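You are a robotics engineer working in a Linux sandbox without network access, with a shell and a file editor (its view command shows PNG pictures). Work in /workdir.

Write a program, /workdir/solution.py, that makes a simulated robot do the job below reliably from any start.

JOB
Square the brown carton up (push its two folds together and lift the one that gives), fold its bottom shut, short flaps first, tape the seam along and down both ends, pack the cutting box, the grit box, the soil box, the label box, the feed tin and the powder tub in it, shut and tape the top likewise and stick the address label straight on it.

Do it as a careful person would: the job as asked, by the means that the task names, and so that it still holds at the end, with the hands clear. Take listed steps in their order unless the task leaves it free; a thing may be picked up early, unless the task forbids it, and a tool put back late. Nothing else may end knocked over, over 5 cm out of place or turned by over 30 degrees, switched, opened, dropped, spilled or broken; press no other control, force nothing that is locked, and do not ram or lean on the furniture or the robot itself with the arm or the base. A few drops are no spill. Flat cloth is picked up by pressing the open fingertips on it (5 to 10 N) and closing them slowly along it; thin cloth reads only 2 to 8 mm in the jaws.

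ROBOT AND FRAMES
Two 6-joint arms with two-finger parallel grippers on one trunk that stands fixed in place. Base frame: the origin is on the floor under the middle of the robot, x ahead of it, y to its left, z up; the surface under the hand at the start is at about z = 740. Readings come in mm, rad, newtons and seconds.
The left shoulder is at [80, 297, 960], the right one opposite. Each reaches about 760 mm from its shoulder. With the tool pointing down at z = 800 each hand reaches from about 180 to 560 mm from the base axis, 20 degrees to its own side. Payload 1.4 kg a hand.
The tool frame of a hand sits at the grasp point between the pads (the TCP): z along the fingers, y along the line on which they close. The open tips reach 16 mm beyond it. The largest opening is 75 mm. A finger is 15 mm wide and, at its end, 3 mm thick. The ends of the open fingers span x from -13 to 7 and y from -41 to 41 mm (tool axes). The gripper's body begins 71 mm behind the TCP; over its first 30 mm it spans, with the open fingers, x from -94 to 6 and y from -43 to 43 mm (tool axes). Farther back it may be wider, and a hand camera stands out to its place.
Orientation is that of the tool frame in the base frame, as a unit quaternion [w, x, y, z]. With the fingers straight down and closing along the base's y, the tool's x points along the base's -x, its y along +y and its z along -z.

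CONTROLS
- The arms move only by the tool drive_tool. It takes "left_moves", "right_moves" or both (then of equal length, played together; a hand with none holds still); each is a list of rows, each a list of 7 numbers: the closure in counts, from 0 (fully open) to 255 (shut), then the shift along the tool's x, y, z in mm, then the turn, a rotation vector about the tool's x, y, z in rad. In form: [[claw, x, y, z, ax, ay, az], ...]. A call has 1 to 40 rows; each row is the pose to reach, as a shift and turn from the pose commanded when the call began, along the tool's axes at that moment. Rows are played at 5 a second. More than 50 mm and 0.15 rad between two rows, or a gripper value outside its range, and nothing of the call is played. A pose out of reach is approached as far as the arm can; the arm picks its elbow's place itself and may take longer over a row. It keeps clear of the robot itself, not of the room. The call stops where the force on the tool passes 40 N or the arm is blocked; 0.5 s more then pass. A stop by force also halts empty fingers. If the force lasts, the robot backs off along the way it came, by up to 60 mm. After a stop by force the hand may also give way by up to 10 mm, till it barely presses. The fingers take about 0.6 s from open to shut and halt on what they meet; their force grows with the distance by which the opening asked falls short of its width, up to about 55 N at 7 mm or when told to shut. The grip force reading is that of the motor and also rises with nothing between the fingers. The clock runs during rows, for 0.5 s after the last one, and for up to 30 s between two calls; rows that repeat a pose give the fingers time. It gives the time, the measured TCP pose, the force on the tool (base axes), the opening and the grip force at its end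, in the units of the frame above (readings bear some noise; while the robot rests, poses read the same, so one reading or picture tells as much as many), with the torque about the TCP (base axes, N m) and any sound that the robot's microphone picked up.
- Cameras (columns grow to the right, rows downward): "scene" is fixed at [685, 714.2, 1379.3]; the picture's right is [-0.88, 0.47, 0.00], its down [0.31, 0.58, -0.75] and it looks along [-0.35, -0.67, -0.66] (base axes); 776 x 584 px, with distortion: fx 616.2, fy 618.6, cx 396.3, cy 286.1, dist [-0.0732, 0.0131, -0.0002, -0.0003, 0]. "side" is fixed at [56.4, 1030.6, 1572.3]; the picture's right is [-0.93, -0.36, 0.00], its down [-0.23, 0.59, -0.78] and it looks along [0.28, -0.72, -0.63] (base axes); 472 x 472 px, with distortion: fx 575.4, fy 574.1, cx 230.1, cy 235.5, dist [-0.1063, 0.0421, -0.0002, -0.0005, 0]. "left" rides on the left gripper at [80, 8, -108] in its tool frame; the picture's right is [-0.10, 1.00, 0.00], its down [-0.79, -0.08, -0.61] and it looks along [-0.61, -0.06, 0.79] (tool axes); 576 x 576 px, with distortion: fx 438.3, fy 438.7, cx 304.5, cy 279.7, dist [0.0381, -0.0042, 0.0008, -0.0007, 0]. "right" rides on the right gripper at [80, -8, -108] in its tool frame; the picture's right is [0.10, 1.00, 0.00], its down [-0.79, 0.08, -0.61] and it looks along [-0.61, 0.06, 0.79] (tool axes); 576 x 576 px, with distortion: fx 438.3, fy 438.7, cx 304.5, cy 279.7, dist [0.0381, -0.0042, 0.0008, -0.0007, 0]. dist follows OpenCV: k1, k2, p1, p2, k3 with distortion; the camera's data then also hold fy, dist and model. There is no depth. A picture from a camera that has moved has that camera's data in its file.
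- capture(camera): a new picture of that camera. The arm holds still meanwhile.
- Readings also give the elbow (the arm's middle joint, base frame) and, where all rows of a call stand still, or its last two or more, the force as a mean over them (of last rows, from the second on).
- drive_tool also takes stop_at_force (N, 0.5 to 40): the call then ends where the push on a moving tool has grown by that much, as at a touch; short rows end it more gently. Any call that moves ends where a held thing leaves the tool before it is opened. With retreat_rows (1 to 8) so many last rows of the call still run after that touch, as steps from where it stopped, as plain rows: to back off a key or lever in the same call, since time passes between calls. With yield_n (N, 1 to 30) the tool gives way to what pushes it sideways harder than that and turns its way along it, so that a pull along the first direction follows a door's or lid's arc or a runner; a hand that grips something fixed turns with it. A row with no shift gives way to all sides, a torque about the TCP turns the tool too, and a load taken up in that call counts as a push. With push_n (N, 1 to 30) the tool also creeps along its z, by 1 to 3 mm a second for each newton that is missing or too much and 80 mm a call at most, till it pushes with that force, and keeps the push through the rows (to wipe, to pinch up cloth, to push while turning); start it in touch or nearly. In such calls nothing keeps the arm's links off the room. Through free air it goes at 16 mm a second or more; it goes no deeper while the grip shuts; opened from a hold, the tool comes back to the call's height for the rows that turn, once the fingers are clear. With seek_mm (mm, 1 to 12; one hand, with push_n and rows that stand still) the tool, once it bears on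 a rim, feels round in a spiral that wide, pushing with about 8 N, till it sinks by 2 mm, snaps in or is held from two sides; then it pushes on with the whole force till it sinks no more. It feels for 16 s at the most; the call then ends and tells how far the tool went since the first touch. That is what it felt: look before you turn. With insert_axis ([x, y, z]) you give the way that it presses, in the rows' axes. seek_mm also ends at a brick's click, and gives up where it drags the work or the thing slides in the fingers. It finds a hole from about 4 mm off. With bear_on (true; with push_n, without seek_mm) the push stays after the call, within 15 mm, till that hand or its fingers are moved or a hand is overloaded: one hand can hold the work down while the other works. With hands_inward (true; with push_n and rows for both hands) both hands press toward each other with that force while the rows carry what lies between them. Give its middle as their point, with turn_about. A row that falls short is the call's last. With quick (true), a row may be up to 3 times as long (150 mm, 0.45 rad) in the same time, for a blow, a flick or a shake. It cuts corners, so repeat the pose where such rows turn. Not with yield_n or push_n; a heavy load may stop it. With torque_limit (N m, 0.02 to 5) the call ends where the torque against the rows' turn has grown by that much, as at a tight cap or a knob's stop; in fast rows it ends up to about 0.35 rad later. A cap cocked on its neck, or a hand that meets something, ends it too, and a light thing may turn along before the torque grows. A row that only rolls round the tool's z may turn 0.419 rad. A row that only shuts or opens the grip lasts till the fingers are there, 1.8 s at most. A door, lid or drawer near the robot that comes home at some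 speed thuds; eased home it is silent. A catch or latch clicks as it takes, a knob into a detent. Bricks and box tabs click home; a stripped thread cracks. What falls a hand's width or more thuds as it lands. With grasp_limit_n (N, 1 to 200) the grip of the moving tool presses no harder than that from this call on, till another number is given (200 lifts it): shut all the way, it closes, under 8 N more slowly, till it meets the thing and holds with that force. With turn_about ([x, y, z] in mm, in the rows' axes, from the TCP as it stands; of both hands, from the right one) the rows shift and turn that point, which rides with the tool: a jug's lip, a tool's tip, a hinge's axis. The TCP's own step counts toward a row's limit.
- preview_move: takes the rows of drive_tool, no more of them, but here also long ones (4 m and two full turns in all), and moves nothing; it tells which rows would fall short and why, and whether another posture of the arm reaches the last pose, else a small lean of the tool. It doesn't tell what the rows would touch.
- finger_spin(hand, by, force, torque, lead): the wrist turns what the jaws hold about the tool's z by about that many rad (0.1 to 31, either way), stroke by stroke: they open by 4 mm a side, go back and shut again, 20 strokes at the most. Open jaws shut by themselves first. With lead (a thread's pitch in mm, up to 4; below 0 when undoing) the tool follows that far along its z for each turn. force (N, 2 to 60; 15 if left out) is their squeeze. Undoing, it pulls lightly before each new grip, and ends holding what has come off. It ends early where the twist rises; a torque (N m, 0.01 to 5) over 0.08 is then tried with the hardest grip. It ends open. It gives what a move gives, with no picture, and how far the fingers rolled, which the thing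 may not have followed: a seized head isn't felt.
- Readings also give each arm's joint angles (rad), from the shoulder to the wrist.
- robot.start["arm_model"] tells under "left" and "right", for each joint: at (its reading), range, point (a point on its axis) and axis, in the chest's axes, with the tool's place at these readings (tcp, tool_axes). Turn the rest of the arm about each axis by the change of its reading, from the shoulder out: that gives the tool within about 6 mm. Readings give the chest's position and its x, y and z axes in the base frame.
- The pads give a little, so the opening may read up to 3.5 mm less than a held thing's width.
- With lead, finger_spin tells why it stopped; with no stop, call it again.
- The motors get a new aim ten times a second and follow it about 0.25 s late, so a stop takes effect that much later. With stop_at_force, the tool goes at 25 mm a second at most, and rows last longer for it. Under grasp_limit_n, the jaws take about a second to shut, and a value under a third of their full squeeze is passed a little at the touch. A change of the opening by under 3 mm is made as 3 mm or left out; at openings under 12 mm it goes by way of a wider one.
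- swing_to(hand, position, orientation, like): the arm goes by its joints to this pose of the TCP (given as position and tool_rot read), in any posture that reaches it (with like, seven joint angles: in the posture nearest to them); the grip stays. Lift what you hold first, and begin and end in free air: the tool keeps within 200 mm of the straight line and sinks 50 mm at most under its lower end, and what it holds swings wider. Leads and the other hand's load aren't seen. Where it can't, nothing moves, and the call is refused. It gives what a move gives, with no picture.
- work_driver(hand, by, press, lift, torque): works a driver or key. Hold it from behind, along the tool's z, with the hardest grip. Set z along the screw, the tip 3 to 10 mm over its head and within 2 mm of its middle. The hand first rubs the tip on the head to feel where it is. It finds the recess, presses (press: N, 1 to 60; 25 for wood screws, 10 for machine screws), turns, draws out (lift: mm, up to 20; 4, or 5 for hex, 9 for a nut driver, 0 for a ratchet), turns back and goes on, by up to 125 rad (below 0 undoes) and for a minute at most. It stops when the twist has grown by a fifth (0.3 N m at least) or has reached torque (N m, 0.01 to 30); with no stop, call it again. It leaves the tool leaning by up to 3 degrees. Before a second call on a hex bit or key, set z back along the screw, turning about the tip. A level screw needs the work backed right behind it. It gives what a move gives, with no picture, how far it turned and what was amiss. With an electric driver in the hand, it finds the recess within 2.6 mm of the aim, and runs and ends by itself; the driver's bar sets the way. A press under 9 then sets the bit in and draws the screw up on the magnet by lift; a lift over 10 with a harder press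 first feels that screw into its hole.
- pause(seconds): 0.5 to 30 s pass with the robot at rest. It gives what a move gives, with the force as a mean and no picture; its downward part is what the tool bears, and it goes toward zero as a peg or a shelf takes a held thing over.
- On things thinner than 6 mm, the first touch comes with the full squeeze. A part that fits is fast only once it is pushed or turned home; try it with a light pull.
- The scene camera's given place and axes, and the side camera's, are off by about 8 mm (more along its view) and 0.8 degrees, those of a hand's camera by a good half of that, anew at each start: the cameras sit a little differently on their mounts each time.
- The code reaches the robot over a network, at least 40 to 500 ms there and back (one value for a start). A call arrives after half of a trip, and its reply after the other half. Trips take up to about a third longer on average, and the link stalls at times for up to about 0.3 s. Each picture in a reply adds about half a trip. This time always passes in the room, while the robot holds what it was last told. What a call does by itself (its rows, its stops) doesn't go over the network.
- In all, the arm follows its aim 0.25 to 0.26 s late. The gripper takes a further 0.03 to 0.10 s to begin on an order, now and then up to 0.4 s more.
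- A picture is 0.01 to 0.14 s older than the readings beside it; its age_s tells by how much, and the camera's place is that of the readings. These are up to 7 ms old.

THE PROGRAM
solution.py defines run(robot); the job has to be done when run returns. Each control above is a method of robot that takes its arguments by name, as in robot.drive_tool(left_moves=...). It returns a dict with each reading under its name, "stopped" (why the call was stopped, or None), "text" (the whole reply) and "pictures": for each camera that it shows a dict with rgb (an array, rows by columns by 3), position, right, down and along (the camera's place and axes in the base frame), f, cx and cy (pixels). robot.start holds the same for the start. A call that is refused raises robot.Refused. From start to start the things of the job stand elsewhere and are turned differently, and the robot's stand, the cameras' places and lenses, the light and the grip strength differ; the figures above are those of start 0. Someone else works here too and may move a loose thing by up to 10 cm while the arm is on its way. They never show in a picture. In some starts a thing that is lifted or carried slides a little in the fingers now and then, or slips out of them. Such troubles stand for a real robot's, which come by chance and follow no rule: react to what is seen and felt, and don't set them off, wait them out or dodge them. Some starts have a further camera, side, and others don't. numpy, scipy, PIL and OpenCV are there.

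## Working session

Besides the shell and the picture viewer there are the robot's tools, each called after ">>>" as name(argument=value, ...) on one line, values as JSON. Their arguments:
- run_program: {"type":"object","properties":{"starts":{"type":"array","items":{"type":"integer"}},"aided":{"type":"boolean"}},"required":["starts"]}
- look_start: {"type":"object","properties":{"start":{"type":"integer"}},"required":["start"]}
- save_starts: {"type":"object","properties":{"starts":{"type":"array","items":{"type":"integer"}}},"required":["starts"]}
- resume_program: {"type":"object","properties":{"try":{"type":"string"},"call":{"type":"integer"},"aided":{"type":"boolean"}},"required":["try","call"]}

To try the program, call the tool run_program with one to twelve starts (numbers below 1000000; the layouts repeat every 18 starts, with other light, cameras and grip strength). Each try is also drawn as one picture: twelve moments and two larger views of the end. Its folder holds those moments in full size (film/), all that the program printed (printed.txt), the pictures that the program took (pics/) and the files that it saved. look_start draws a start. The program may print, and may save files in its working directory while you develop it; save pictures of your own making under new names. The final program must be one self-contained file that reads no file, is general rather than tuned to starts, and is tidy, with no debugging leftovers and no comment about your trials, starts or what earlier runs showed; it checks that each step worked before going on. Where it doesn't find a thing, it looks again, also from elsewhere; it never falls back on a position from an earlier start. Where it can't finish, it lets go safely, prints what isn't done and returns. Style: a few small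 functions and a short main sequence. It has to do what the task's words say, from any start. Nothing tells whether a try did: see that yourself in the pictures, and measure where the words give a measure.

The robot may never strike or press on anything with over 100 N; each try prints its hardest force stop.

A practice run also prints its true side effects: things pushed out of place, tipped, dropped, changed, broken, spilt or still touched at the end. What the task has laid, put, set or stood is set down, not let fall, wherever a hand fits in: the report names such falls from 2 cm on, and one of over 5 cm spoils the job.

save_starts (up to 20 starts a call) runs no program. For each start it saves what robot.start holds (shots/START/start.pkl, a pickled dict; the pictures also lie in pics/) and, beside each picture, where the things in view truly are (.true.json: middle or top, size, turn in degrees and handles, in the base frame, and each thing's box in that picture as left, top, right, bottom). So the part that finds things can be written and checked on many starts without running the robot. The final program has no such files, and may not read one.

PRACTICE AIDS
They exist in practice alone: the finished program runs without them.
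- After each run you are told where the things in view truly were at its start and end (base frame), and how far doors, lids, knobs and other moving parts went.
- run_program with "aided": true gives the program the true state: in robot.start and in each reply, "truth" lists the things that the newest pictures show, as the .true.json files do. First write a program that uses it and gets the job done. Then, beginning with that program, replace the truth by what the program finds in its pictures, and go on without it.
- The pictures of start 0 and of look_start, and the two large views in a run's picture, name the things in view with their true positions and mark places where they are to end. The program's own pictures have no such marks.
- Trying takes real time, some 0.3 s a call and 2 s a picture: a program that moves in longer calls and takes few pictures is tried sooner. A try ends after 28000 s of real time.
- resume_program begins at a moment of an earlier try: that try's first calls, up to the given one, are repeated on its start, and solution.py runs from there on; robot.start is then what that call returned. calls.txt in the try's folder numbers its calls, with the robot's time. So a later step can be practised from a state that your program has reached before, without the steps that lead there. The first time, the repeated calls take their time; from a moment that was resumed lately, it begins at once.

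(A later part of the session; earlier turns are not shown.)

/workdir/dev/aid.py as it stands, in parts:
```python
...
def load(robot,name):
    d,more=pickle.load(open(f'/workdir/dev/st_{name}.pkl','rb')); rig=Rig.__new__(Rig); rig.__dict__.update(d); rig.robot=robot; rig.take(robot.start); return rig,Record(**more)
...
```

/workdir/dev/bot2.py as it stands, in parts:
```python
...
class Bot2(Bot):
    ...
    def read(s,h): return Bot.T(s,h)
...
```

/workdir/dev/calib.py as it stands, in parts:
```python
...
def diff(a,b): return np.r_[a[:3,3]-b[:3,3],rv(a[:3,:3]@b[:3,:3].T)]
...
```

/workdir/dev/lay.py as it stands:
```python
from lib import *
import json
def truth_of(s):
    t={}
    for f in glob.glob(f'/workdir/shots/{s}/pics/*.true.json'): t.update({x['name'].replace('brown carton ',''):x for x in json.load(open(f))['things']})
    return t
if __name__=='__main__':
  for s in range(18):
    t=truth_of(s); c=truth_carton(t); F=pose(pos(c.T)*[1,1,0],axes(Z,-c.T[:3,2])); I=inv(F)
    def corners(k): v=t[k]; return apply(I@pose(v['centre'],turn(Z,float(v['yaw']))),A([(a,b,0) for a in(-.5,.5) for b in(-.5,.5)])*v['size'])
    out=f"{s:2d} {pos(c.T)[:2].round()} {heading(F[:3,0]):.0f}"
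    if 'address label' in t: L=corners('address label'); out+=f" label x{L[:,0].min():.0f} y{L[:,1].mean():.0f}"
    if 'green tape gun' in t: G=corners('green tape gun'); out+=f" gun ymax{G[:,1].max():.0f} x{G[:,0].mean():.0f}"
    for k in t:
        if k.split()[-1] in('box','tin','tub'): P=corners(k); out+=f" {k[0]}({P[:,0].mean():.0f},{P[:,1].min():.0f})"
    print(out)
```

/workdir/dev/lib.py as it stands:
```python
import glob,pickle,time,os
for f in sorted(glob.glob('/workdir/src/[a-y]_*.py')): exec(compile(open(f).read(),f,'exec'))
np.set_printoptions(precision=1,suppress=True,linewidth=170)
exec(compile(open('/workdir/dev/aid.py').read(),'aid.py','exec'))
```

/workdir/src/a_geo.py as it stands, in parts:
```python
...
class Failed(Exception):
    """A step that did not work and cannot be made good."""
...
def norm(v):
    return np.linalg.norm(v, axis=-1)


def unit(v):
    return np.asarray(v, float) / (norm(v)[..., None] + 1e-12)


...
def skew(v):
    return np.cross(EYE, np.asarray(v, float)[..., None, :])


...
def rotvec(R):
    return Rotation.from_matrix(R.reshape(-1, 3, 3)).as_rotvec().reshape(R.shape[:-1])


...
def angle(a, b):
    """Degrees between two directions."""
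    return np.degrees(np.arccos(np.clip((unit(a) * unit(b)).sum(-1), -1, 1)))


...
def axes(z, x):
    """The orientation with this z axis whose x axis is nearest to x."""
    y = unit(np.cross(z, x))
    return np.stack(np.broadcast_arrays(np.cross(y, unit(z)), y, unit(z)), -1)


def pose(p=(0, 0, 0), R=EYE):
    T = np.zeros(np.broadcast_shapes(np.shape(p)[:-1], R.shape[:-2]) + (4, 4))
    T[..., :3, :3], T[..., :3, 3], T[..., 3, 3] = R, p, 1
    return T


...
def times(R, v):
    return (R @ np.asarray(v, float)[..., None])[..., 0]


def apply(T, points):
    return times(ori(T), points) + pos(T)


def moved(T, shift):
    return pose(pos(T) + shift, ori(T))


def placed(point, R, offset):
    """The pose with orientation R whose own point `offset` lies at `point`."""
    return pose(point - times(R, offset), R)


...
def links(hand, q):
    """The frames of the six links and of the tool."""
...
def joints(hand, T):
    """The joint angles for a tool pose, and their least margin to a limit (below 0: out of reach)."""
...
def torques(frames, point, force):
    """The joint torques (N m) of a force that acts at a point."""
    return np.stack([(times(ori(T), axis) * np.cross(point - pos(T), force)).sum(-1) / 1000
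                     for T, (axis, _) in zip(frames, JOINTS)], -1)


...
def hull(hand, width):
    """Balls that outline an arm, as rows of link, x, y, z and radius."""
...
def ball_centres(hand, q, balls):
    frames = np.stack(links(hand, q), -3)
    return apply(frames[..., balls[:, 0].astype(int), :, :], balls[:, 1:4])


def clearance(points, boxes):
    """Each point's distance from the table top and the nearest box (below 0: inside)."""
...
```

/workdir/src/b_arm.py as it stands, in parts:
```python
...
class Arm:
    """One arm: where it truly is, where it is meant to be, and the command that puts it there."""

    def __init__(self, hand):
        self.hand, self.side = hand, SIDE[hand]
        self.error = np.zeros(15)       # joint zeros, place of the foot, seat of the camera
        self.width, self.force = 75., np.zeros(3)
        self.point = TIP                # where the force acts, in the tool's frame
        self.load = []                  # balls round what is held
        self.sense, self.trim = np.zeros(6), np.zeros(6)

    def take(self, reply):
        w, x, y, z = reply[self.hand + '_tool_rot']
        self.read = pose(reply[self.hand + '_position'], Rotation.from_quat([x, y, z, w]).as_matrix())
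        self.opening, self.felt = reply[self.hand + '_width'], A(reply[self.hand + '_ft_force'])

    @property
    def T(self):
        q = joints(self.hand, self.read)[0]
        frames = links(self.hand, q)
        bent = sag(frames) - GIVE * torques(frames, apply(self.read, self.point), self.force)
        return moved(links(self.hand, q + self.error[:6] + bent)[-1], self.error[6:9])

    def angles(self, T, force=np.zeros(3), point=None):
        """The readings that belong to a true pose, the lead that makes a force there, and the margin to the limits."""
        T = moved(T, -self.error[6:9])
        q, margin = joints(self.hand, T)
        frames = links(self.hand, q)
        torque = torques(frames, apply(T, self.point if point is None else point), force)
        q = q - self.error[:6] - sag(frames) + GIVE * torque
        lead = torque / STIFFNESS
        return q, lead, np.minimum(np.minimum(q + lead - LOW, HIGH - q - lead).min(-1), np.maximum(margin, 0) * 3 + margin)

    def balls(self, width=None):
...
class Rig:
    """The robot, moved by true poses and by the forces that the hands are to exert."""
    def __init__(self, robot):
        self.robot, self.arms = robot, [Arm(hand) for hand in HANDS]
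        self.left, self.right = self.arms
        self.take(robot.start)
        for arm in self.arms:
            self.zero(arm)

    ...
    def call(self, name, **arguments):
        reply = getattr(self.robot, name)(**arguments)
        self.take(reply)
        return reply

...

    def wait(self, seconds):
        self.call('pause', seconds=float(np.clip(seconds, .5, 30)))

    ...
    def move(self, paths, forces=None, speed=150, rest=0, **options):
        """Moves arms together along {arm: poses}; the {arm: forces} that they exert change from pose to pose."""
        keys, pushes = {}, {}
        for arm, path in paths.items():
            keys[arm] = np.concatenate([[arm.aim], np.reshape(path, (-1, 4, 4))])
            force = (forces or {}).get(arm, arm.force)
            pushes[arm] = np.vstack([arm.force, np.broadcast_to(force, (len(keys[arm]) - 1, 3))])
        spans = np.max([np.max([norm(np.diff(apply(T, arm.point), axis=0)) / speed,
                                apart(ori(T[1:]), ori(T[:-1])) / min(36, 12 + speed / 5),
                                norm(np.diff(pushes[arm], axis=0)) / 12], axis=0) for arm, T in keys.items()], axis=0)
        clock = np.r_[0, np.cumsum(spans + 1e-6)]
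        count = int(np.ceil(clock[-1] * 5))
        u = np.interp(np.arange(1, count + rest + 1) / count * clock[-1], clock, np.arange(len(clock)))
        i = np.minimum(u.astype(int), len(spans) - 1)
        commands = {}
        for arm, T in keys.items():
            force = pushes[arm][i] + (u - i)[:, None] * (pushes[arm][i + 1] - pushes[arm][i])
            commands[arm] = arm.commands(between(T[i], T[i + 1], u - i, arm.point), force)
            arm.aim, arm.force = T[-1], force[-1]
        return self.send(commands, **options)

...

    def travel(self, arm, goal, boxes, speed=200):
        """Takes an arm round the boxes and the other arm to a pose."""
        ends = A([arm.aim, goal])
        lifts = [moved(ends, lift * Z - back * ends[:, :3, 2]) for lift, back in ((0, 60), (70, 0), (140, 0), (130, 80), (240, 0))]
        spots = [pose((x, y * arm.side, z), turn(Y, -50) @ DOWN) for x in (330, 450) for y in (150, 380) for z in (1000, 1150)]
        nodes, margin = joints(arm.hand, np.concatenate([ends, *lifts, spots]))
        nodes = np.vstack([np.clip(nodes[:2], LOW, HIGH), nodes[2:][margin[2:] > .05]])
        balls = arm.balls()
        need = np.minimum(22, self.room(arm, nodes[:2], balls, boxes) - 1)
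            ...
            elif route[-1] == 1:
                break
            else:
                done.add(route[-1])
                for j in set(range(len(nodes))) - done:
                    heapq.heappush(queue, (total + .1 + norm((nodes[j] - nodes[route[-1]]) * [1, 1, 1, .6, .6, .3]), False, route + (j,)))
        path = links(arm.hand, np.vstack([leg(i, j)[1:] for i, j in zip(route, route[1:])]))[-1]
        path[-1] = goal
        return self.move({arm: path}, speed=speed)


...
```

View /workdir/start0/pics/000_scene.png

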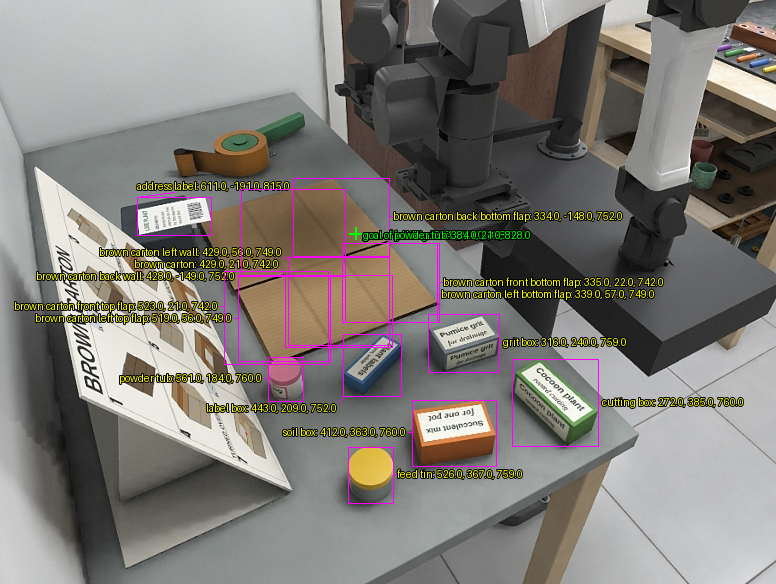

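```bash
cd /workdir/dev; cat gauge.py; cat > /tmp/q.py <<'E'
import sys; sys.path.insert(0,'/workdir/dev')
from lay import *
for s in range(18):
    t=truth_of(s); b=t.get('leaflet'); st=pickle.load(open(f'/workdir/shots/{s}/start.pkl','rb'))
    print(s,b and (A(b['centre']).round(),b['yaw']),[round(t[k]['centre'][2]-t[k]['size'][2]/2,1) for k in t if k.split()[-1] in('box','tin','tub')][:2],A(st['left_position']).round(),A(st['right_position']).round(),list(st['pictures']), A(st['pictures']['scene']['position']).round())
L,T=pickle.load(open('/workdir/dev/cal0.pkl','rb'))
for p in L:
    if 'T' in p: print(p['cam'],np.degrees(joints(p['cam'],p['T'])[0]).round(),A(p['position']).round())
print(st['pictures']['left'].keys())
E
python3 /tmp/q.py
```

```text
from ba import *
from scipy.optimize import least_squares
np.set_printoptions(precision=2)
def gauge(L,T,C,P,ci,pi,e):
    cnt=np.bincount(ci[e<1],minlength=len(L)); obs=[]
    for name,dz,test in (('powder tub',14,lambda h,s,v:((h>160)|(h<2))&(s>70)&(v>70)),('feed tin',13,lambda h,s,v:(h>17)&(h<32)&(s>150)&(v>70))):
        X=A(T[name]['centre'])+[0,0,dz]; o=[]
        for i,p in enumerate(L):
            if cnt[i]<50: continue
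            u=proj(p,C[i],X[None])[0]; z=app(inv(C[i]),X)[2]
            if z<0: continue
            m=test(*cv2.split(cv2.cvtColor(p['rgb'],cv2.COLOR_RGB2HSV))).astype(np.uint8); k,lab,st,cen=cv2.connectedComponentsWithStats(m)
            for j in range(1,k):
                r=T[name]['size'][0]/2*p['f']/z
                if np.linalg.norm(cen[j]-u)<r and 1.5*r*r<st[j,4]<4.5*r*r: o.append((i,rays(p,cen[j])[0]))
        c=A([a for a,_ in o]); n=A([b for _,b in o])
        for _ in range(4):
            Y=points(C,c,0*c,n)[0]; r=A([np.linalg.norm((lambda Q:Q[:2]/Q[2])(app(inv(C[a]),Y))-b) for a,b in zip(c,n)]); k=r<=np.percentile(r,80); c,n=c[k],n[k]
        print(name,len(c),Y-X); obs.append((Y,X))
    good=np.bincount(pi[e<1],minlength=len(P))>=4; tops=[]
    for name,t in T.items():
        if name.endswith(' box') or name=='address label':
            top=A(t['centre'])+[0,0,t['size'][2]/2]; D=(P-top)@Rz(t['yaw']); k=good&(np.abs(D)<[t['size'][0]/2-6,t['size'][1]/2-6,12]).all(1)
            if k.sum()>5: print(name,k.sum(),np.median(D[k,2])); tops.append((np.median(P[k],0),top[2]))
    return obs,tops
if __name__=='__main__':
    L,T=pickle.load(open('cal0.pkl','rb')); C,P,ci,pi,n,e=pickle.load(open('cal0.pkl.ba','rb')); gauge(L,T,C,P,ci,pi,e)
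0 None [740.0, 740.0] [305. 251. 958.] [269. -36. 958.] ['scene', 'right', 'left', 'side'] [ 685.  714. 1379.]
1 None [740.0, 740.0] [ 319.  236. 1012.] [272. -31. 995.] ['scene', 'right', 'left', 'side'] [ 594. -621. 1433.]
2 None [740.0, 740.0] [324. 224. 957.] [270. -47. 958.] ['scene', 'right', 'left', 'side'] [ 442. -686. 1467.]
3 None [740.0, 740.0] [309. 249. 958.] [270. -28. 959.] ['scene', 'right', 'left', 'side'] [  52.  725. 1353.]
4 None [740.0, 740.0] [333. 213. 959.] [263. -69. 986.] ['scene', 'right', 'left', 'side'] [ 227. -630. 1477.]
5 None [740.0, 740.0] [328. 223. 985.] [ 267.  -71. 1002.] ['scene', 'right', 'left', 'side'] [ 105. -574. 1457.]
6 None [740.0, 740.0] [ 297.  262. 1022.] [274.   7. 958.] ['scene', 'right', 'left', 'side'] [  66.  822. 1355.]
7 None [740.0, 740.0] [ 319.  235. 1010.] [268. -41. 959.] ['scene', 'right', 'left', 'side'] [ 700.  537. 1604.]
8 None [740.0, 740.0] [310. 247. 981.] [272. -15. 959.] ['scene', 'right', 'left', 'side'] [ 378.  740. 1483.]
9 None [740.0, 740.0] [ 325.  313. 1016.] [269. -49. 958.] ['scene', 'right', 'left', 'side'] [ 278. -515. 1612.]
10 None [740.0, 740.0] [272. 450. 979.] [ 306. -134.  959.] ['scene', 'right', 'left', 'side'] [ 187.  492. 1662.]
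11 None [740.0, 740.0] [368. 255. 958.] [265. -58. 959.] ['scene', 'right', 'left', 'side'] [ 244. -667. 1450.]
12 None [740.0, 740.0] [328. 218. 959.] [270. -40. 958.] ['scene', 'right', 'left', 'side'] [ 240. -541. 1521.]
13 None [740.0, 740.0] [351. 185. 959.] [ 303. -140.  958.] ['scene', 'right', 'left', 'side'] [ 667. -738. 1475.]
14 None [740.0, 740.0] [355. 175. 959.] [267. -62. 958.] ['scene', 'right', 'left', 'side'] [ 215. -590. 1609.]
15 None [740.0, 740.0] [ 254.  105. 1011.] [ 320. -101.  958.] ['scene', 'right', 'left', 'side'] [ 508.  654. 1469.]
16 None [740.0, 740.0] [312. 243. 959.] [ 283. -427.  956.] ['scene', 'right', 'left', 'side'] [  70.  902. 1688.]
17 None [740.0, 740.0] [ 226.  318. 1022.] [269.  40. 960.] ['scene', 'right', 'left', 'side'] [  68.  828. 1326.]
left [-19.  23.  71.  74.   0.  80.] [ 467.  291. 1114.]
left [-72. -10. 121.  56.  45.  -7.] [ 137.  185. 1044.]
left [-46.  45.  42.  81.  16. -67.] [ 293.  -70. 1051.]
left [ -0.  -8.  98.  58. -12.  -5.] [ 253.  284. 1102.]
left [-23.  19. 100.  44.  -3. -55.] [307.  86. 997.]
left [  6.  -0. 119.  43. -35.  -5.] [ 246.  284. 1006.]
left [-33.  43.  50.  78.  -6.  74.] [ 495.  152. 1051.]
left [-28.  -7. 112.  47.   4.  71.] [ 356.  284. 1094.]
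left [-31.  45.  53.  81.  -0.   5.] [ 358.  139. 1038.]
left [ 26. -26. 120.  82. -39. 104.] [ 218.  439. 1050.]
left [-17.   8. 120.  18.   9. -88.] [370.  86. 981.]
left [-10.  -1. 154. -17. -42. 108.] [415. 284. 928.]
left [-24.  20.  95.  61.   2.  52.] [ 376.  271. 1026.]
left [-38. -14. 112.  51.   2.  11.] [ 217.  220. 1066.]
left [-44.  -4.  88.  76.  10.  29.] [ 245.  227. 1158.]
left [  2. -12. 126.  55. -36.  35.] [209. 334. 992.]
left [-29. -23. 135.  33. -11. -69.] [ 167.  101. 1048.]
left [-33.  -7. 115.  53.  -4. -61.] [ 182.   90. 1064.]
left [-14.   5. 103.  58. -27.  25.] [ 287.  272. 1030.]
left [-44.  35.  42.  82.  13. -24.] [ 281.   43. 1118.]
left [-32.  20.  83.  57.  -8.  22.] [ 343.  175. 1046.]
left [-47.   7.  91.  67.  13. -55.] [ 186.   50. 1079.]
left [-46. -19. 148.   8.   4. -70.] [135.  67. 963.]
left [-37.  36.  65.  62.  14.   8.] [ 362.  123. 1028.]
left [-22.  26.  74.  70.   7.  15.] [ 350.  232. 1071.]
left [-15.   1. 112.  34. -10.  82.] [ 427.  317. 1049.]
left [  1. -21. 144.  13. -35. -35.] [208. 216. 989.]
left [-36.  30.  51.  74.  11. -44.] [ 315.   33. 1110.]
left [-47. -31. 132.  38.  12.  43.] [ 234.  261. 1060.]
left [-60. -20. 168. -25.  20.  76.] [262. 220. 965.]
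right [ 42. -29. 138.  26.  -1.  27.] [ 146. -160.  990.]
right [ 47.  27.  81.  48. -23. -28.] [ 354. -111. 1040.]
right [48. -4. 85. 71.  6. 53.] [ 132.  -72. 1176.]
right [ 25. -39. 130.  41.  26.  48.] [ 113. -162. 1094.]
right [ 64.  18.  79.  69. -16.  93.] [ 134.   94. 1081.]
right [ 63.  45.  52.  67. -19. -16.] [ 282.    9. 1030.]
right [39.  8. 85. 72.  3.  4.] [ 229. -160. 1109.]
right [ 30.  17. 105.  21.   2.  80.] [ 334.    2. 1013.]
right [47. 37. 65. 63.  2.  5.] [ 291.  -45. 1022.]
right [ 45.  20.  65.  74. -18.  26.] [ 250.  -74. 1113.]
right [  9.  18. 101.  39.  26.  23.] [ 325. -194.  998.]
right [ 25. -21. 139.  13.   7.  47.] [ 207. -130. 1000.]
right [48. 36. 86. 16. -8. 29.] [309.  46. 916.]
right [  3.  -1. 116.  38.  31.  38.] [ 268. -200. 1048.]
right [31. 32. 96. 13. 25. 59.] [330.   2. 972.]
right [ 68.  19.  65.  68. -27.  92.] [ 145.  126. 1131.]
right [ 72.  18.  94.  47. -26.  12.] [ 155.  -32. 1007.]
right [ 53.   8.  92.  53. -23. -52.] [ 327. -141. 1126.]
right [ 56.  21. 104.  26. -39.  73.] [240.  67. 924.]
right [45. 30. 89. 18. -1. 60.] [295.  82. 975.]
right [ 49.  -8. 115.  47.  -5.  54.] [ 140.  -69. 1047.]
right [ 68.  27.  76.  65. -27.  82.] [ 133.  105. 1012.]
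right [ 32. -24. 138.  24.   9.  23.] [ 168. -172.  986.]
right [ 56.  22. 103.  39.  -3. -78.] [374. -63. 989.]
right [ 48.  11.  82.  64. -13.  69.] [ 207.   10. 1102.]
right [ 69.  16.  89.  54. -30. 111.] [ 153.  143. 1050.]
right [ 24.   1. 116.  21.  19. -73.] [ 428. -241. 1018.]
right [ 11.  27.  85.  46.  25. -10.] [ 383. -240.  985.]
right [ 31.  14. 101.  23.  15.  11.] [ 321. -106.  992.]
right [ 52.  36.  59.  79.  -2. -67.] [ 401.  -62. 1078.]
dict_keys(['position', 'right', 'down', 'along', 'f', 'cx', 'cy', 'fy', 'dist', 'model', 'age_s', 'rgb'])
```

```bash
cd /workdir; cat > src/d_calib.py <<'E'


# ---------------------------------------------------------------- cameras, and what they tell about the arms' errors

def nudge(x):
    return pose(x[..., :3], rot(x[..., 3:6]))


class Shot:
    """A picture with the place of its camera."""

    def __init__(self, rig, name, picture):
        self.name, self.rgb, self.error = name, picture['rgb'], rig.errors[name]
        self.K = A([[picture['f'], 0, picture['cx']], [0, picture.get('fy', picture['f']), picture['cy']], [0, 0, 1]])
        self.dist = A(picture.get('dist', [0] * 5), float)
        self.seat = pose(picture['position'], np.column_stack([picture[k] for k in ('right', 'down', 'along')]))
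        if name in HANDS:
            arm = getattr(rig, name)
            self.q, self.seat, self.opening = arm.bent, inv(arm.read) @ self.seat, arm.opening
        self.T = self.place(self.error)

    def place(self, error):
        if self.name not in HANDS:
            return self.seat @ nudge(error)
        return moved(links(self.name, self.q + error[..., :6])[-1], error[..., 6:9]) @ nudge(error[..., 9:]) @ self.seat

    def rays(self, pixels):
        flat = cv2.undistortPoints(A(pixels, float).reshape(-1, 1, 2), self.K, self.dist).reshape(-1, 2)
        return np.c_[flat, np.ones(len(flat))]

    def project(self, points):
        """Pixels of points; those behind the camera or far to its side come out beyond the picture."""
        x, y, z = np.moveaxis((points - pos(self.T)) @ ori(self.T), -1, 0)
        x, y = np.clip([x / np.maximum(z, 1), y / np.maximum(z, 1)], -1.2, 1.2)
        (k1, k2, p1, p2, k3), r = self.dist, x * x + y * y
        radial = 1 + r * (k1 + r * (k2 + r * k3))
        bent = np.stack([x * radial + 2 * p1 * x * y + p2 * (r + 2 * x * x), y * radial + 2 * p2 * x * y + p1 * (r + 2 * y * y)], -1)
        return np.where(z[..., None] > 1, bent * np.diag(self.K)[:2] + self.K[:2, 2], -99)

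    def on_level(self, pixels, height):
        ways = self.rays(pixels) @ ori(self.T).T
        return pos(self.T) + ways * ((height - self.T[2, 3]) / np.minimum(ways[:, 2], -1e-3))[:, None]


def find_features(shots):
    sift = cv2.SIFT_create(1500, contrastThreshold=.02)
    for s in shots:
        mask = np.full(s.rgb.shape[:2], 255, np.uint8)
        if s.name in HANDS:
            fingers = np.percentile([t.rgb.mean(2) for t in shots if t.name == s.name], 85, axis=0) < 100
            fingers[:200], fingers[480:] = False, True
            mask[ndimage.maximum_filter(fingers, 15)] = 0
        points, looks = sift.detectAndCompute(cv2.cvtColor(s.rgb, cv2.COLOR_RGB2GRAY), mask)
        s.spots, s.looks = s.rays(A([p.pt for p in points]) - .25), np.sqrt(looks / looks.sum(1, keepdims=True))


def cross_rays(origins, ways, groups):
    """For each group of rays the point nearest to them all."""
    across = EYE - unit(ways)[:, :, None] * unit(ways)[:, None]
    left, right = np.zeros((groups.max() + 1, 3, 3)), np.zeros((groups.max() + 1, 3))
    np.add.at(left, groups, across)
    np.add.at(right, groups, times(across, origins))
    return times(inv(left + 1e-7 * EYE), right)


def look_alikes(s, t):
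    gaps = np.sqrt(np.maximum(2 - 2 * s.looks @ t.looks.T, 0))
    best, two = gaps.argmin(1), np.partition(gaps, 1, axis=1)
    mine = np.flatnonzero((gaps.argmin(0)[best] == np.arange(len(best))) & (two[:, 0] < np.minimum(.8 * two[:, 1], .5)))
    return mine, best[mine]


def tracks(shots, matches, tolerance):
    """Features seen in three or more shots, as arrays of shot, feature and ray."""
    firsts, pairs = np.cumsum([0] + [len(s.spots) for s in shots]), []
    for (i, j), (a, b) in matches.items():
        if len(a) < 8:
            continue
        s, t = shots[i], shots[j]
        ways = np.vstack([s.spots[a] @ ori(s.T).T, t.spots[b] @ ori(t.T).T])
        origins, groups = np.repeat([pos(s.T), pos(t.T)], len(a), 0), np.tile(np.arange(len(a)), 2)
        points = cross_rays(origins, ways, groups)
        good = (angle(points[groups] - origins, ways).reshape(2, -1).max(0) < tolerance)
        good &= (points[:, 2] > 600) & (points[:, 0] > 150) & (np.abs(points).max(1) < 1300)
        a, b = a[good], b[good]
        if tolerance > 1:
            agreed = cv2.findEssentialMat(s.spots[a, :2], t.spots[b, :2], EYE, cv2.RANSAC, .999, .002)[1] if len(a) > 14 else None
            if agreed is None or agreed.sum() < 15:
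                continue
            a, b = a[agreed[:, 0] > 0], b[agreed[:, 0] > 0]
        pairs.append(np.c_[firsts[i] + a, firsts[j] + b])
    if not pairs:
        raise Failed('the cameras find nothing to go by')
    pairs = np.vstack(pairs)
    graph = sparse.coo_matrix((np.ones(len(pairs)), pairs.T), shape=(firsts[-1],) * 2)
    group, shot = sparse.csgraph.connected_components(graph, directed=False)[1], np.repeat(np.arange(len(shots)), np.diff(firsts))
    sizes = np.bincount(group)
    good = ((sizes >= 3) & (np.bincount(np.unique(np.c_[group, shot], axis=0)[:, 0]) == sizes))[group]
    return shot[good], np.unique(group[good], return_inverse=True)[1], np.vstack([s.spots for s in shots])[good]


ARM_DOUBT = np.r_[np.radians([1.5, 1.5, 1.5, 3, 3, 3]), [7] * 3, [3.5] * 3, [.007] * 3]
DOUBT = np.r_[ARM_DOUBT, ARM_DOUBT, np.tile([10] * 3 + [.014] * 3, 2)]
SLOTS = {'left': slice(0, 15), 'right': slice(15, 30), 'scene': slice(30, 36), 'side': slice(36, 42)}


def adjust(shots, errors, seen, scales):
    """Bundle adjustment of the arms' and cameras' errors, with some slack for each shot. Gives the well fixed features."""
    shot, spot, rays = seen
    count, places = len(shots), A([s.T for s in shots])
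    points = cross_rays(pos(places)[shot], times(ori(places)[shot], rays), spot)
    stiff = np.r_[DOUBT, np.concatenate([np.repeat([.8, .002] if s.name in HANDS else [.05, 1e-4], 3) for s in shots])] ** -2.
    chain = np.hstack([np.zeros((6 * count, 42)), np.eye(6 * count)])
    for scale in scales:
        slack = []
        for i, s in enumerate(shots):
            due, near = s.place(s.error), s.place(s.error + 1e-4 * np.eye(len(s.error)))
            chain[6 * i:6 * i + 6, SLOTS[s.name]] = np.c_[pos(near) - pos(due), rotvec(ori(near) @ ori(due).T)].T / 1e-4
            slack += [pos(places[i]) - pos(due), rotvec(ori(places[i]) @ ori(due).T)]
        back, arms = ori(places)[shot].swapaxes(1, 2), points[spot] - pos(places)[shot]
        local = times(back, arms)
        depth = np.maximum(local[:, 2:], 20)
        miss = 440 * (rays - local / depth)[:, :2]
        by_point = 440 / depth[..., None] * (back[:, :2] - (local / depth)[:, :2, None] * back[:, 2:])
        by_shot = np.concatenate([-by_point, by_point @ skew(arms)], 2)
        weight = (1 / (1 + (miss ** 2).sum(1) / scale ** 2) / max(.7, scale / 3) ** 2)[:, None, None]
        shot_side, point_side = by_shot.swapaxes(1, 2) * weight, by_point.swapaxes(1, 2) * weight
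        U, u, V, v = np.zeros((count, 6, 6)), np.zeros((count, 6)), np.zeros((len(points), 3, 3)), np.zeros(points.shape)
        for total, index, part in ((U, shot, shot_side @ by_shot), (u, shot, times(shot_side, miss)),
                                   (V, spot, point_side @ by_point), (v, spot, times(point_side, miss))):
            np.add.at(total, index, part)
        V, W = inv(V + 1e-4 * EYE), np.zeros((count, len(points), 6, 3))
        W[shot, spot] = shot_side @ by_point
        WV, W = (M.swapaxes(1, 2).reshape(6 * count, -1) for M in (W @ V, W))
        step = np.linalg.solve(chain.T @ (sparse.block_diag(U).toarray() - WV @ W.T) @ chain + np.diag(stiff),
                               chain.T @ (u.ravel() - WV @ v.ravel()) - stiff * np.concatenate([errors, *slack]))
        errors += step[:42]
        shifts = (chain @ step).reshape(-1, 6)
        points += times(V, v - (W.T @ shifts.ravel()).reshape(-1, 3))
        places = pose(pos(places) + shifts[:, :3], rot(shifts[:, 3:]) @ ori(places))
    for s, T in zip(shots, places):
        s.T = T
    sound = norm(miss) < 1
    print('   adjust', len(points), np.median(norm(miss)).round(2), np.bincount(shot[sound], minlength=count))  # DEV
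    return points[(np.bincount(spot[sound], minlength=len(points)) >= 3) & (V[:, 2, 2] < 2)]


def calibrate(rig, shots):
    find_features(shots)
    matches = {(i, j): look_alikes(shots[i], shots[j]) for i, j in itertools.combinations(range(len(shots)), 2)}
    adjust(shots, rig.error, tracks(shots, matches, 5), (30, 15, 8, 4, 2, 1, 1))
    return adjust(shots, rig.error, tracks(shots, matches, .2), (4, 2, 1, .7, .7))
E
python3 - <<'E'
import re
s=open('/workdir/src/b_arm.py').read()
s=s.replace("""    def __init__(self, hand):
        self.hand, self.side = hand, SIDE[hand]
        self.error = np.zeros(15)       # joint zeros, place of the foot, seat of the camera
""","""    def __init__(self, hand, error):
        self.hand, self.side = hand, SIDE[hand]
        self.error = error              # joint zeros, place of the foot, seat of the camera
""")
s=s.replace("""    @property
    def T(self):
        q = joints(self.hand, self.read)[0]
        frames = links(self.hand, q)
        bent = sag(frames) - GIVE * torques(frames, apply(self.read, self.point), self.force)
        return moved(links(self.hand, q + self.error[:6] + bent)[-1], self.error[6:9])
""","""    @property
    def bent(self):
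        q = joints(self.hand, self.read)[0]
        frames = links(self.hand, q)
        return q + sag(frames) - GIVE * torques(frames, apply(self.read, self.point), self.force)

    @property
    def T(self):
        return moved(links(self.hand, self.bent + self.error[:6])[-1], self.error[6:9])
""")
s=s.replace("""        self.robot, self.arms = robot, [Arm(hand) for hand in HANDS]
""","""        self.robot, self.error = robot, np.zeros(42)
        self.errors = {name: self.error[slot] for name, slot in SLOTS.items()}
        self.fixed = [name for name in robot.start['pictures'] if name not in HANDS]
        self.arms = [Arm(hand, self.errors[hand]) for hand in HANDS]
""")
s=s.replace("""    def wait(self, seconds):""","""    def shoot(self, name):
        return Shot(self, name, self.call('capture', camera=name)['pictures'][name])

    def wait(self, seconds):""")
open('/workdir/src/b_arm.py','w').write(s)
E
cat > dev/survey.py <<'E'
from lib import *
rng=np.random.default_rng(1)
def seat(h): s=SIDE[h]; return pose([80,8*s,-107.5],axes(A([-.609,-.06*s,.791]),A([-.098*s,.995,0])))
def cam(h,q,e): return moved(links(h,q+e[...,:6])[-1],e[...,6:9])@nudge(e[...,9:])@seat(h)
for h,regions in (('left',[((330,560),(60,330))]*9+[((250,380),(330,430)),((520,700),(250,420)),((350,550),(-150,0))]),('right',[((350,560),(-100,220))]*9+[((380,520),(-470,-400)),((380,520),(-470,-380)),((560,720),(-330,-200))])):
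    q=rng.uniform(LOW+.2,HIGH-.2,(400000,6)); q[:,0]=rng.uniform(-1.2,.7,len(q))*SIDE[h]; C=cam(h,q,np.zeros(15))
    d=ori(C)@unit(A([0,-.25,1])); t=(745-C[:,2,3])/np.minimum(d[:,2],-1e-3); P=pos(C)+d*t[:,None]
    ok=(d[:,2]<-.6)&(t>270)&(t<470); q,C,P=q[ok],C[ok],P[ok]; b=hull(h,75); cs=ball_centres(h,q,b)
    ok=((cs[...,2]-b[:,4]).min(1)>885)&((cs[...,0]+b[:,4]).max(1)<540)&((clearance(cs,[PLATFORM])-b[:,4]).min(1)>35)&((cs[...,1]*SIDE[h]-b[:,4]).min(1)>-130); q,C,P=q[ok],C[ok],P[ok]
    E=1e-4*np.eye(15); N=cam(h,q[:,None],E[None]); J=np.concatenate([pos(N)-pos(C)[:,None],rotvec(ori(N)@ori(C)[:,None].swapaxes(-1,-2))],-1).swapaxes(1,2)/1e-4
    def gauge(p): G=np.zeros((len(p),6,6)); G[:]=np.eye(6); G[:,:3,3:]=-skew(p-[400,0,800]); return G
    J=np.concatenate([J,gauge(pos(C))],2)/A([1.5]*3+[.003]*3)[:,None]; I=J.swapaxes(1,2)@J
    T=placed(rng.uniform([280,-100,750],[550,200,1000],(6000,3))*[1,SIDE[h],1],ORIENTATIONS[rng.integers(len(ORIENTATIONS),size=6000)],TIP); tq,m=joints(h,T); tq=tq[m>.1]; T=T[m>.1]
    Jt=(pos(moved(links(h,tq[:,None]+E[None,:,:6])[-1],E[None,:,6:9]))-pos(T)[:,None]).swapaxes(1,2)/1e-4; Jt=np.concatenate([Jt,gauge(pos(T))[:,:3]],2); Q=(Jt.swapaxes(1,2)@Jt).mean(0)
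    H0=np.diag(np.r_[ARM_DOUBT,[100]*3,[.2]*3]**-2.); pick=[None]*len(regions)
    for it in range(3):
        for k,((x0,x1),(y0,y1)) in enumerate(regions):
            H=H0+sum(I[p] for j,p in enumerate(pick) if p is not None and j!=k); c=np.flatnonzero((P[:,0]>x0)&(P[:,0]<x1)&(P[:,1]>y0)&(P[:,1]<y1))
            v=(inv(H+I[c])*Q).sum((1,2)); pick[k]=c[v.argmin()]
    print(h,len(q),np.sqrt(v.min()))
    home=joints(h,pose((300,200*SIDE[h],960),DOWN))[0]; pts=q[pick]; w=A([2,2,2,1,1,.8])
    D=lambda o:(np.abs(np.diff(np.vstack([home,pts[o],home]),axis=0))*w).max(1).sum()
    o=np.arange(len(pts))
    for _ in range(20000):
        i,j=sorted(rng.integers(len(o),size=2)); n=o.copy(); n[i:j+1]=o[i:j+1][::-1]
        if D(n)<D(o)+rng.exponential(.3*(1-_/20000)+1e-6): o=n
    print(D(o)); print([tuple(int(x) for x in np.degrees(a).round()) for a in pts[o]]); print(P[pick][o][:,:2].round().tolist())
E
cd dev; time python3 survey.py
```

```text
left 3443 1.3196917309949319
17.887663672675206
[(22, 34, 98, 74, -58, -88), (22, 34, 98, 74, -58, -88), (-27, -14, 150, -4, -21, -101), (5, -25, 162, 0, -39, -80), (7, -65, 141, 70, -14, -79), (-13, -71, 153, 51, 7, 95), (0, 24, 89, 66, -29, 104), (-40, 13, 123, 72, 33, 54), (-47, 15, 129, 39, 69, 77), (-55, 24, 95, 76, 44, 95), (-52, 32, 76, 72, 34, -46), (-52, 32, 76, 72, 34, -46)]
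[[419.0, 64.0], [419.0, 64.0], [488.0, -53.0], [521.0, 91.0], [397.0, 279.0], [456.0, 201.0], [434.0, 88.0], [265.0, 371.0], [554.0, 396.0], [427.0, 247.0], [523.0, 112.0], [523.0, 112.0]]
right 3391 1.2401436179991114
16.079773753253757
[(38, 35, 60, 66, 17, -63), (38, 35, 60, 66, 17, -63), (46, 42, 75, 71, -62, -99), (38, 20, 123, 42, -65, -91), (41, -7, 149, -16, -4, -95), (41, -7, 149, -16, -4, -95), (-29, -67, 154, 47, 16, 102), (-29, 14, 134, 39, 68, 83), (-16, 32, 106, 68, 62, 66), (14, 19, 124, 5, 60, 101), (57, 21, 95, 67, -23, 81), (57, 21, 95, 67, -23, 81)]
[[412.0, 217.0], [412.0, 217.0], [606.0, -311.0], [513.0, -442.0], [502.0, 112.0], [502.0, 112.0], [461.0, -443.0], [478.0, -62.0], [410.0, -13.0], [451.0, 190.0], [374.0, -88.0], [374.0, -88.0]]
real	0m5.278s
user	0m4.474s
sys	0m0.918s
```

```bash
cd /workdir/dev; python3 - <<'E'
s=open('survey.py').read()
s=s.replace("v=(inv(H+I[c])*Q).sum((1,2));","v=(inv(H+I[c])*Q).sum((1,2))+sum(9*(np.abs(q[c]-q[p]).max(1)<.5) for j,p in enumerate(pick) if p is not None and j!=k);")
s=s.replace("(d[:,2]<-.6)&(t>270)&(t<470)","(d[:,2]<-.7)&(t>290)&(t<450)")
open('survey.py','w').write(s)
E
python3 survey.py
```

```text
left 2578 1.3969381889395422
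16.720397022974726
[(-27, 25, 84, 73, 11, -90), (-56, 16, 105, 31, 1, -69), (-44, 35, 85, 70, 51, 9), (-52, 31, 103, 64, 53, 66), (-15, 16, 92, 70, -17, 80), (-41, 6, 137, 14, 57, 106), (-63, -3, 133, 56, 57, 101), (-47, -57, 140, 64, 14, 63), (8, -54, 133, 75, -5, -90), (7, -11, 151, 0, -38, -103), (32, 2, 137, 45, -59, -104), (22, 34, 98, 74, -58, -88)]
[[430.0, 202.0], [388.0, -149.0], [566.0, 272.0], [469.0, 264.0], [366.0, 69.0], [555.0, 328.0], [466.0, 309.0], [335.0, 104.0], [333.0, 346.0], [532.0, 128.0], [428.0, 112.0], [419.0, 64.0]]
right 2500 1.3418198631559393
15.28694184004148
[(-22, 12, 121, 72, 52, 26), (-29, 14, 134, 39, 68, 83), (-22, -55, 139, 64, 11, 78), (44, 0, 140, 53, -57, -83), (64, 3, 134, 14, -46, -72), (59, 15, 122, -5, -25, -106), (47, 43, 78, 65, -62, -56), (38, 41, 62, 75, 10, -97), (49, 41, 44, 75, -16, -51), (34, 35, 86, 42, 42, 63), (27, 32, 81, 70, 17, 103), (43, 27, 78, 64, -20, 86)]
[[356.0, -47.0], [478.0, -62.0], [396.0, -392.0], [397.0, -450.0], [499.0, -35.0], [518.0, 164.0], [631.0, -254.0], [373.0, 27.0], [536.0, 123.0], [367.0, 211.0], [366.0, -37.0], [532.0, -91.0]]
```

```bash
cd /workdir; cat >> src/d_calib.py <<'E'


SURVEY = {'left': ((-27, 25, 84, 73, 11, -90), (-56, 16, 105, 31, 1, -69), (-44, 35, 85, 70, 51, 9), (-52, 31, 103, 64, 53, 66),
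                   (-15, 16, 92, 70, -17, 80), (-41, 6, 137, 14, 57, 106), (-63, -3, 133, 56, 57, 101), (-47, -57, 140, 64, 14, 63),
                   (8, -54, 133, 75, -5, -90), (7, -11, 151, 0, -38, -103), (32, 2, 137, 45, -59, -104), (22, 34, 98, 74, -58, -88)),
          'right': ((43, 27, 78, 64, -20, 86), (27, 32, 81, 70, 17, 103), (34, 35, 86, 42, 42, 63), (49, 41, 44, 75, -16, -51),
                    (38, 41, 62, 75, 10, -97), (47, 43, 78, 65, -62, -56), (59, 15, 122, -5, -25, -106), (64, 3, 134, 14, -46, -72),
                    (44, 0, 140, 53, -57, -83), (-22, -55, 139, 64, 11, 78), (-29, 14, 134, 39, 68, 83), (-22, 12, 121, 72, 52, 26))}


def park(rig, arm, boxes):
    rig.travel(arm, links(arm.hand, np.radians([12 * arm.side, -35, 112, 70, 0, 0]))[-1], boxes, speed=260)


def survey(rig):
    """Pictures of the table from all cameras, with the hands in many postures well above it."""
    unknown, shots = [box(pose((450, 0, 790)), (900, 1600, 140)), box(pose((780, 0, 900)), (400, 1600, 400))], []
    park(rig, rig.left, unknown)
    for arm in (rig.right, rig.left):
        for q in np.radians(SURVEY[arm.hand]):
            rig.travel(arm, links(arm.hand, q)[-1], unknown, speed=260, rest=1)
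            shots.append(rig.shoot(arm.hand))
        park(rig, arm, unknown)
    return shots + [rig.shoot(name) for name in rig.fixed]
E
python3 - <<'E'
s=open('/workdir/src/b_arm.py').read()
s=s.replace("def travel(self, arm, goal, boxes, speed=200):","def travel(self, arm, goal, boxes, speed=200, rest=0):").replace("return self.move({arm: path}, speed=speed)","return self.move({arm: path}, speed=speed, rest=rest)")
s=s.replace("min(36, 12 + speed / 5)","min(38, 12 + speed / 5)")
open('/workdir/src/b_arm.py','w').write(s)
E
cat > dev/exp.py <<'E'
from lib import *
def run(robot):
    t0=time.time(); rig=Rig(robot); rig.truth={t['name'].replace('brown carton ',''):dict(t,n=0) for t in robot.start.get('truth',[])}
    shots=survey(rig); print(rig.clock,rig.n,time.time()-t0)
    key=int(round(robot.start['pictures']['scene']['position'][0]*10))
    pickle.dump((shots,rig.truth,rig.error),open(f'/workdir/dev/sv_{key}.pkl','wb')); print('key',key)
E
cd dev; python3 -c "
from lib import *
T=links('left',np.radians([12,-35,112,70,0,0]))[-1]; print(T); b=hull('left',75); c=ball_centres('left',np.radians([12,-35,112,70,0,0]),b); print((clearance(c,[PLATFORM])-b[:,4]).min(), c.min(0),c.max(0))"; rm -f log.txt
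```

```text
[[  -0.8   -0.2    0.5  243.7]
 [  -0.2    1.     0.1  339. ]
 [  -0.5    0.    -0.8 1064.3]
 [   0.     0.     0.     1. ]]
104.48974609375 [ -68.6  270.9 1049.7] [ 277.9  405.1 1289.8]
```

>>> run_program(starts=[0,18], aided=true)

```text
start 0: the program ran to its end; ended at 73 s after 48 calls; force stops 0; side effects: none; picture: runs/037_start0/film.png
truly, at the start (base frame, mm): brown carton middle [429.0, 21.0, 742.0], turned -90.0 degrees; cutting box middle [272.0, 385.0, 760.0], turned 95.0 degrees; brown carton inside top [384.0, 21.0, 828.0], turned -90.0 degrees; grit box middle [316.0, 240.0, 759.0], turned 174.0 degrees; soil box middle [412.0, 363.0, 760.0], turned -18.0 degrees; label box middle [443.0, 209.0, 752.0], turned 26.0 degrees; feed tin middle [526.0, 367.0, 759.0], turned 14.0 degrees; powder tub middle [561.0, 184.0, 760.0], turned 93.0 degrees; address label middle [611.0, -191.0, 815.0], turned -98.0 degrees; brown carton front bottom flap middle [335.0, 22.0, 742.0], turned to 0.0 degrees (shut 90.0, open 0.0); brown carton left bottom flap middle [339.0, 57.0, 749.0], turned to 0.0 degrees (shut 90.0, open 0.0); brown carton back bottom flap middle [334.0, -148.0, 752.0], turned to 0.0 degrees (shut 90.0, open 0.0); brown carton left wall middle [429.0, 56.0, 749.0], turned to 2.0 degrees (shut 90.0, open 0.0); brown carton back wall middle [428.0, -149.0, 752.0], turned to 178.0 degrees (shut 90.0, open 0.0); brown carton left top flap middle [519.0, 56.0, 749.0], turned to 0.0 degrees (shut 90.0, open 0.0); brown carton front top flap middle [523.0, 21.0, 742.0], turned to 0.0 degrees (shut 90.0, open 0.0)
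truly, at the end (base frame, mm): brown carton middle [429.0, 21.0, 742.0], turned -90.0 degrees; cutting box middle [272.0, 385.0, 760.0], turned 95.0 degrees; brown carton inside top [384.0, 21.0, 828.0], turned -90.0 degrees; grit box middle [316.0, 240.0, 759.0], turned 174.0 degrees; soil box middle [412.0, 363.0, 760.0], turned -18.0 degrees; label box middle [443.0, 209.0, 752.0], turned 26.0 degrees; feed tin middle [526.0, 367.0, 759.0], turned 14.0 degrees; powder tub middle [561.0, 184.0, 760.0], turned 93.0 degrees; address label middle [611.0, -191.0, 815.0], turned -98.0 degrees; brown carton left bottom flap middle [339.0, 57.0, 749.0], turned to 0.0 degrees (shut 90.0, open 0.0); green tape gun middle [395.0, -446.0, 769.0], turned 19.0 degrees; brown carton front bottom flap middle [335.0, 22.0, 742.0], turned to 0.0 degrees (shut 90.0, open 0.0); brown carton back bottom flap middle [334.0, -148.0, 752.0], turned to 0.0 degrees (shut 90.0, open 0.0); brown carton left wall middle [429.0, 56.0, 749.0], turned to 2.0 degrees (shut 90.0, open 0.0); brown carton back wall middle [428.0, -149.0, 752.0], turned to 178.0 degrees (shut 90.0, open 0.0)
truly, parts that move: brown carton front bottom flap turns from 90 (shut) to 0 (open) degrees: 0 at the start, 0 to 0 on the way, 0 at the end; brown carton left bottom flap turns from 90 (shut) to 0 (open) degrees: 0 at the start, 0 to 0 on the way, 0 at the end; brown carton back bottom flap turns from 90 (shut) to 0 (open) degrees: 0 at the start, 0 to 0 on the way, 0 at the end; brown carton left wall turns from 90 (shut) to 0 (open) degrees: 2 at the start, 2 to 2 on the way, 2 at the end; brown carton back wall turns from 90 (shut) to 0 (open) degrees: 178 at the start, 178 to 178 on the way, 178 at the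 end; brown carton left top flap turns from 90 (shut) to 0 (open) degrees: 0 at the start, 0 to 0 on the way, 0 at the end; brown carton front top flap turns from 90 (shut) to 0 (open) degrees: 0 at the start, 0 to 0 on the way, 0 at the end; brown carton back top flap turns from 90 (shut) to 0 (open) degrees: 0 at the start, 0 to 0 on the way, 0 at the end

start 18: the program ran to its end; ended at 88 s after 48 calls; force stops 0; side effects: none; picture: runs/037_start18/film.png
truly, at the start (base frame, mm): brown carton middle [429.0, 21.0, 742.0], turned -90.0 degrees; cutting box middle [272.0, 385.0, 760.0], turned 95.0 degrees; brown carton inside top [384.0, 21.0, 828.0], turned -90.0 degrees; grit box middle [316.0, 240.0, 759.0], turned 174.0 degrees; soil box middle [412.0, 363.0, 760.0], turned -18.0 degrees; label box middle [443.0, 209.0, 752.0], turned 26.0 degrees; feed tin middle [526.0, 367.0, 759.0], turned 14.0 degrees; powder tub middle [561.0, 184.0, 760.0], turned 93.0 degrees; address label middle [611.0, -191.0, 815.0], turned -98.0 degrees; brown carton front bottom flap middle [335.0, 22.0, 742.0], turned to 0.0 degrees (shut 90.0, open 0.0); brown carton left bottom flap middle [339.0, 57.0, 749.0], turned to 0.0 degrees (shut 90.0, open 0.0); brown carton back bottom flap middle [334.0, -148.0, 752.0], turned to 0.0 degrees (shut 90.0, open 0.0); brown carton right bottom flap middle [338.0, -183.0, 745.0], turned to -0.0 degrees (shut 90.0, open 0.0); brown carton left wall middle [429.0, 56.0, 749.0], turned to 2.0 degrees (shut 90.0, open 0.0); brown carton back wall middle [428.0, -149.0, 752.0], turned to 178.0 degrees (shut 90.0, open 0.0); brown carton right wall middle [428.0, -184.0, 745.0], turned to 2.0 degrees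 (shut 90.0, open 0.0)
truly, at the end (base frame, mm): brown carton middle [429.0, 21.0, 742.0], turned -90.0 degrees; cutting box middle [272.0, 385.0, 760.0], turned 95.0 degrees; brown carton inside top [384.0, 21.0, 828.0], turned -90.0 degrees; grit box middle [316.0, 240.0, 759.0], turned 174.0 degrees; soil box middle [412.0, 363.0, 760.0], turned -18.0 degrees; label box middle [443.0, 209.0, 752.0], turned 26.0 degrees; feed tin middle [526.0, 367.0, 759.0], turned 14.0 degrees; powder tub middle [561.0, 184.0, 760.0], turned 93.0 degrees; address label middle [611.0, -191.0, 815.0], turned -98.0 degrees; brown carton left bottom flap middle [339.0, 57.0, 749.0], turned to 0.0 degrees (shut 90.0, open 0.0); green tape gun middle [395.0, -446.0, 769.0], turned 19.0 degrees; brown carton front bottom flap middle [335.0, 22.0, 742.0], turned to 0.0 degrees (shut 90.0, open 0.0); brown carton right bottom flap middle [338.0, -183.0, 745.0], turned to -0.0 degrees (shut 90.0, open 0.0); brown carton back bottom flap middle [334.0, -148.0, 752.0], turned to 0.0 degrees (shut 90.0, open 0.0); brown carton left wall middle [429.0, 56.0, 749.0], turned to 2.0 degrees (shut 90.0, open 0.0); brown carton right wall middle [428.0, -184.0, 745.0], turned to 2.0 degrees (shut 90.0, open 0.0)
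truly, parts that move: brown carton front bottom flap turns from 90 (shut) to 0 (open) degrees: 0 at the start, 0 to 0 on the way, 0 at the end; brown carton left bottom flap turns from 90 (shut) to 0 (open) degrees: 0 at the start, 0 to 0 on the way, 0 at the end; brown carton back bottom flap turns from 90 (shut) to 0 (open) degrees: 0 at the start, 0 to 0 on the way, 0 at the end; brown carton right bottom flap turns from 90 (shut) to 0 (open) degrees: -0 at the start, -0 to -0 on the way, -0 at the end; brown carton left wall turns from 90 (shut) to 0 (open) degrees: 2 at the start, 2 to 2 on the way, 2 at the end; brown carton back wall turns from 90 (shut) to 0 (open) degrees: 178 at the start, 178 to 178 on the way, 178 at the end; brown carton right wall turns from 90 (shut) to 0 (open) degrees: 2 at the start, 2 to 2 on the way, 2 at the end; brown carton left top flap turns from 90 (shut) to 0 (open) degrees: 0 at the start, 0 to 0 on the way, 0 at the end
```

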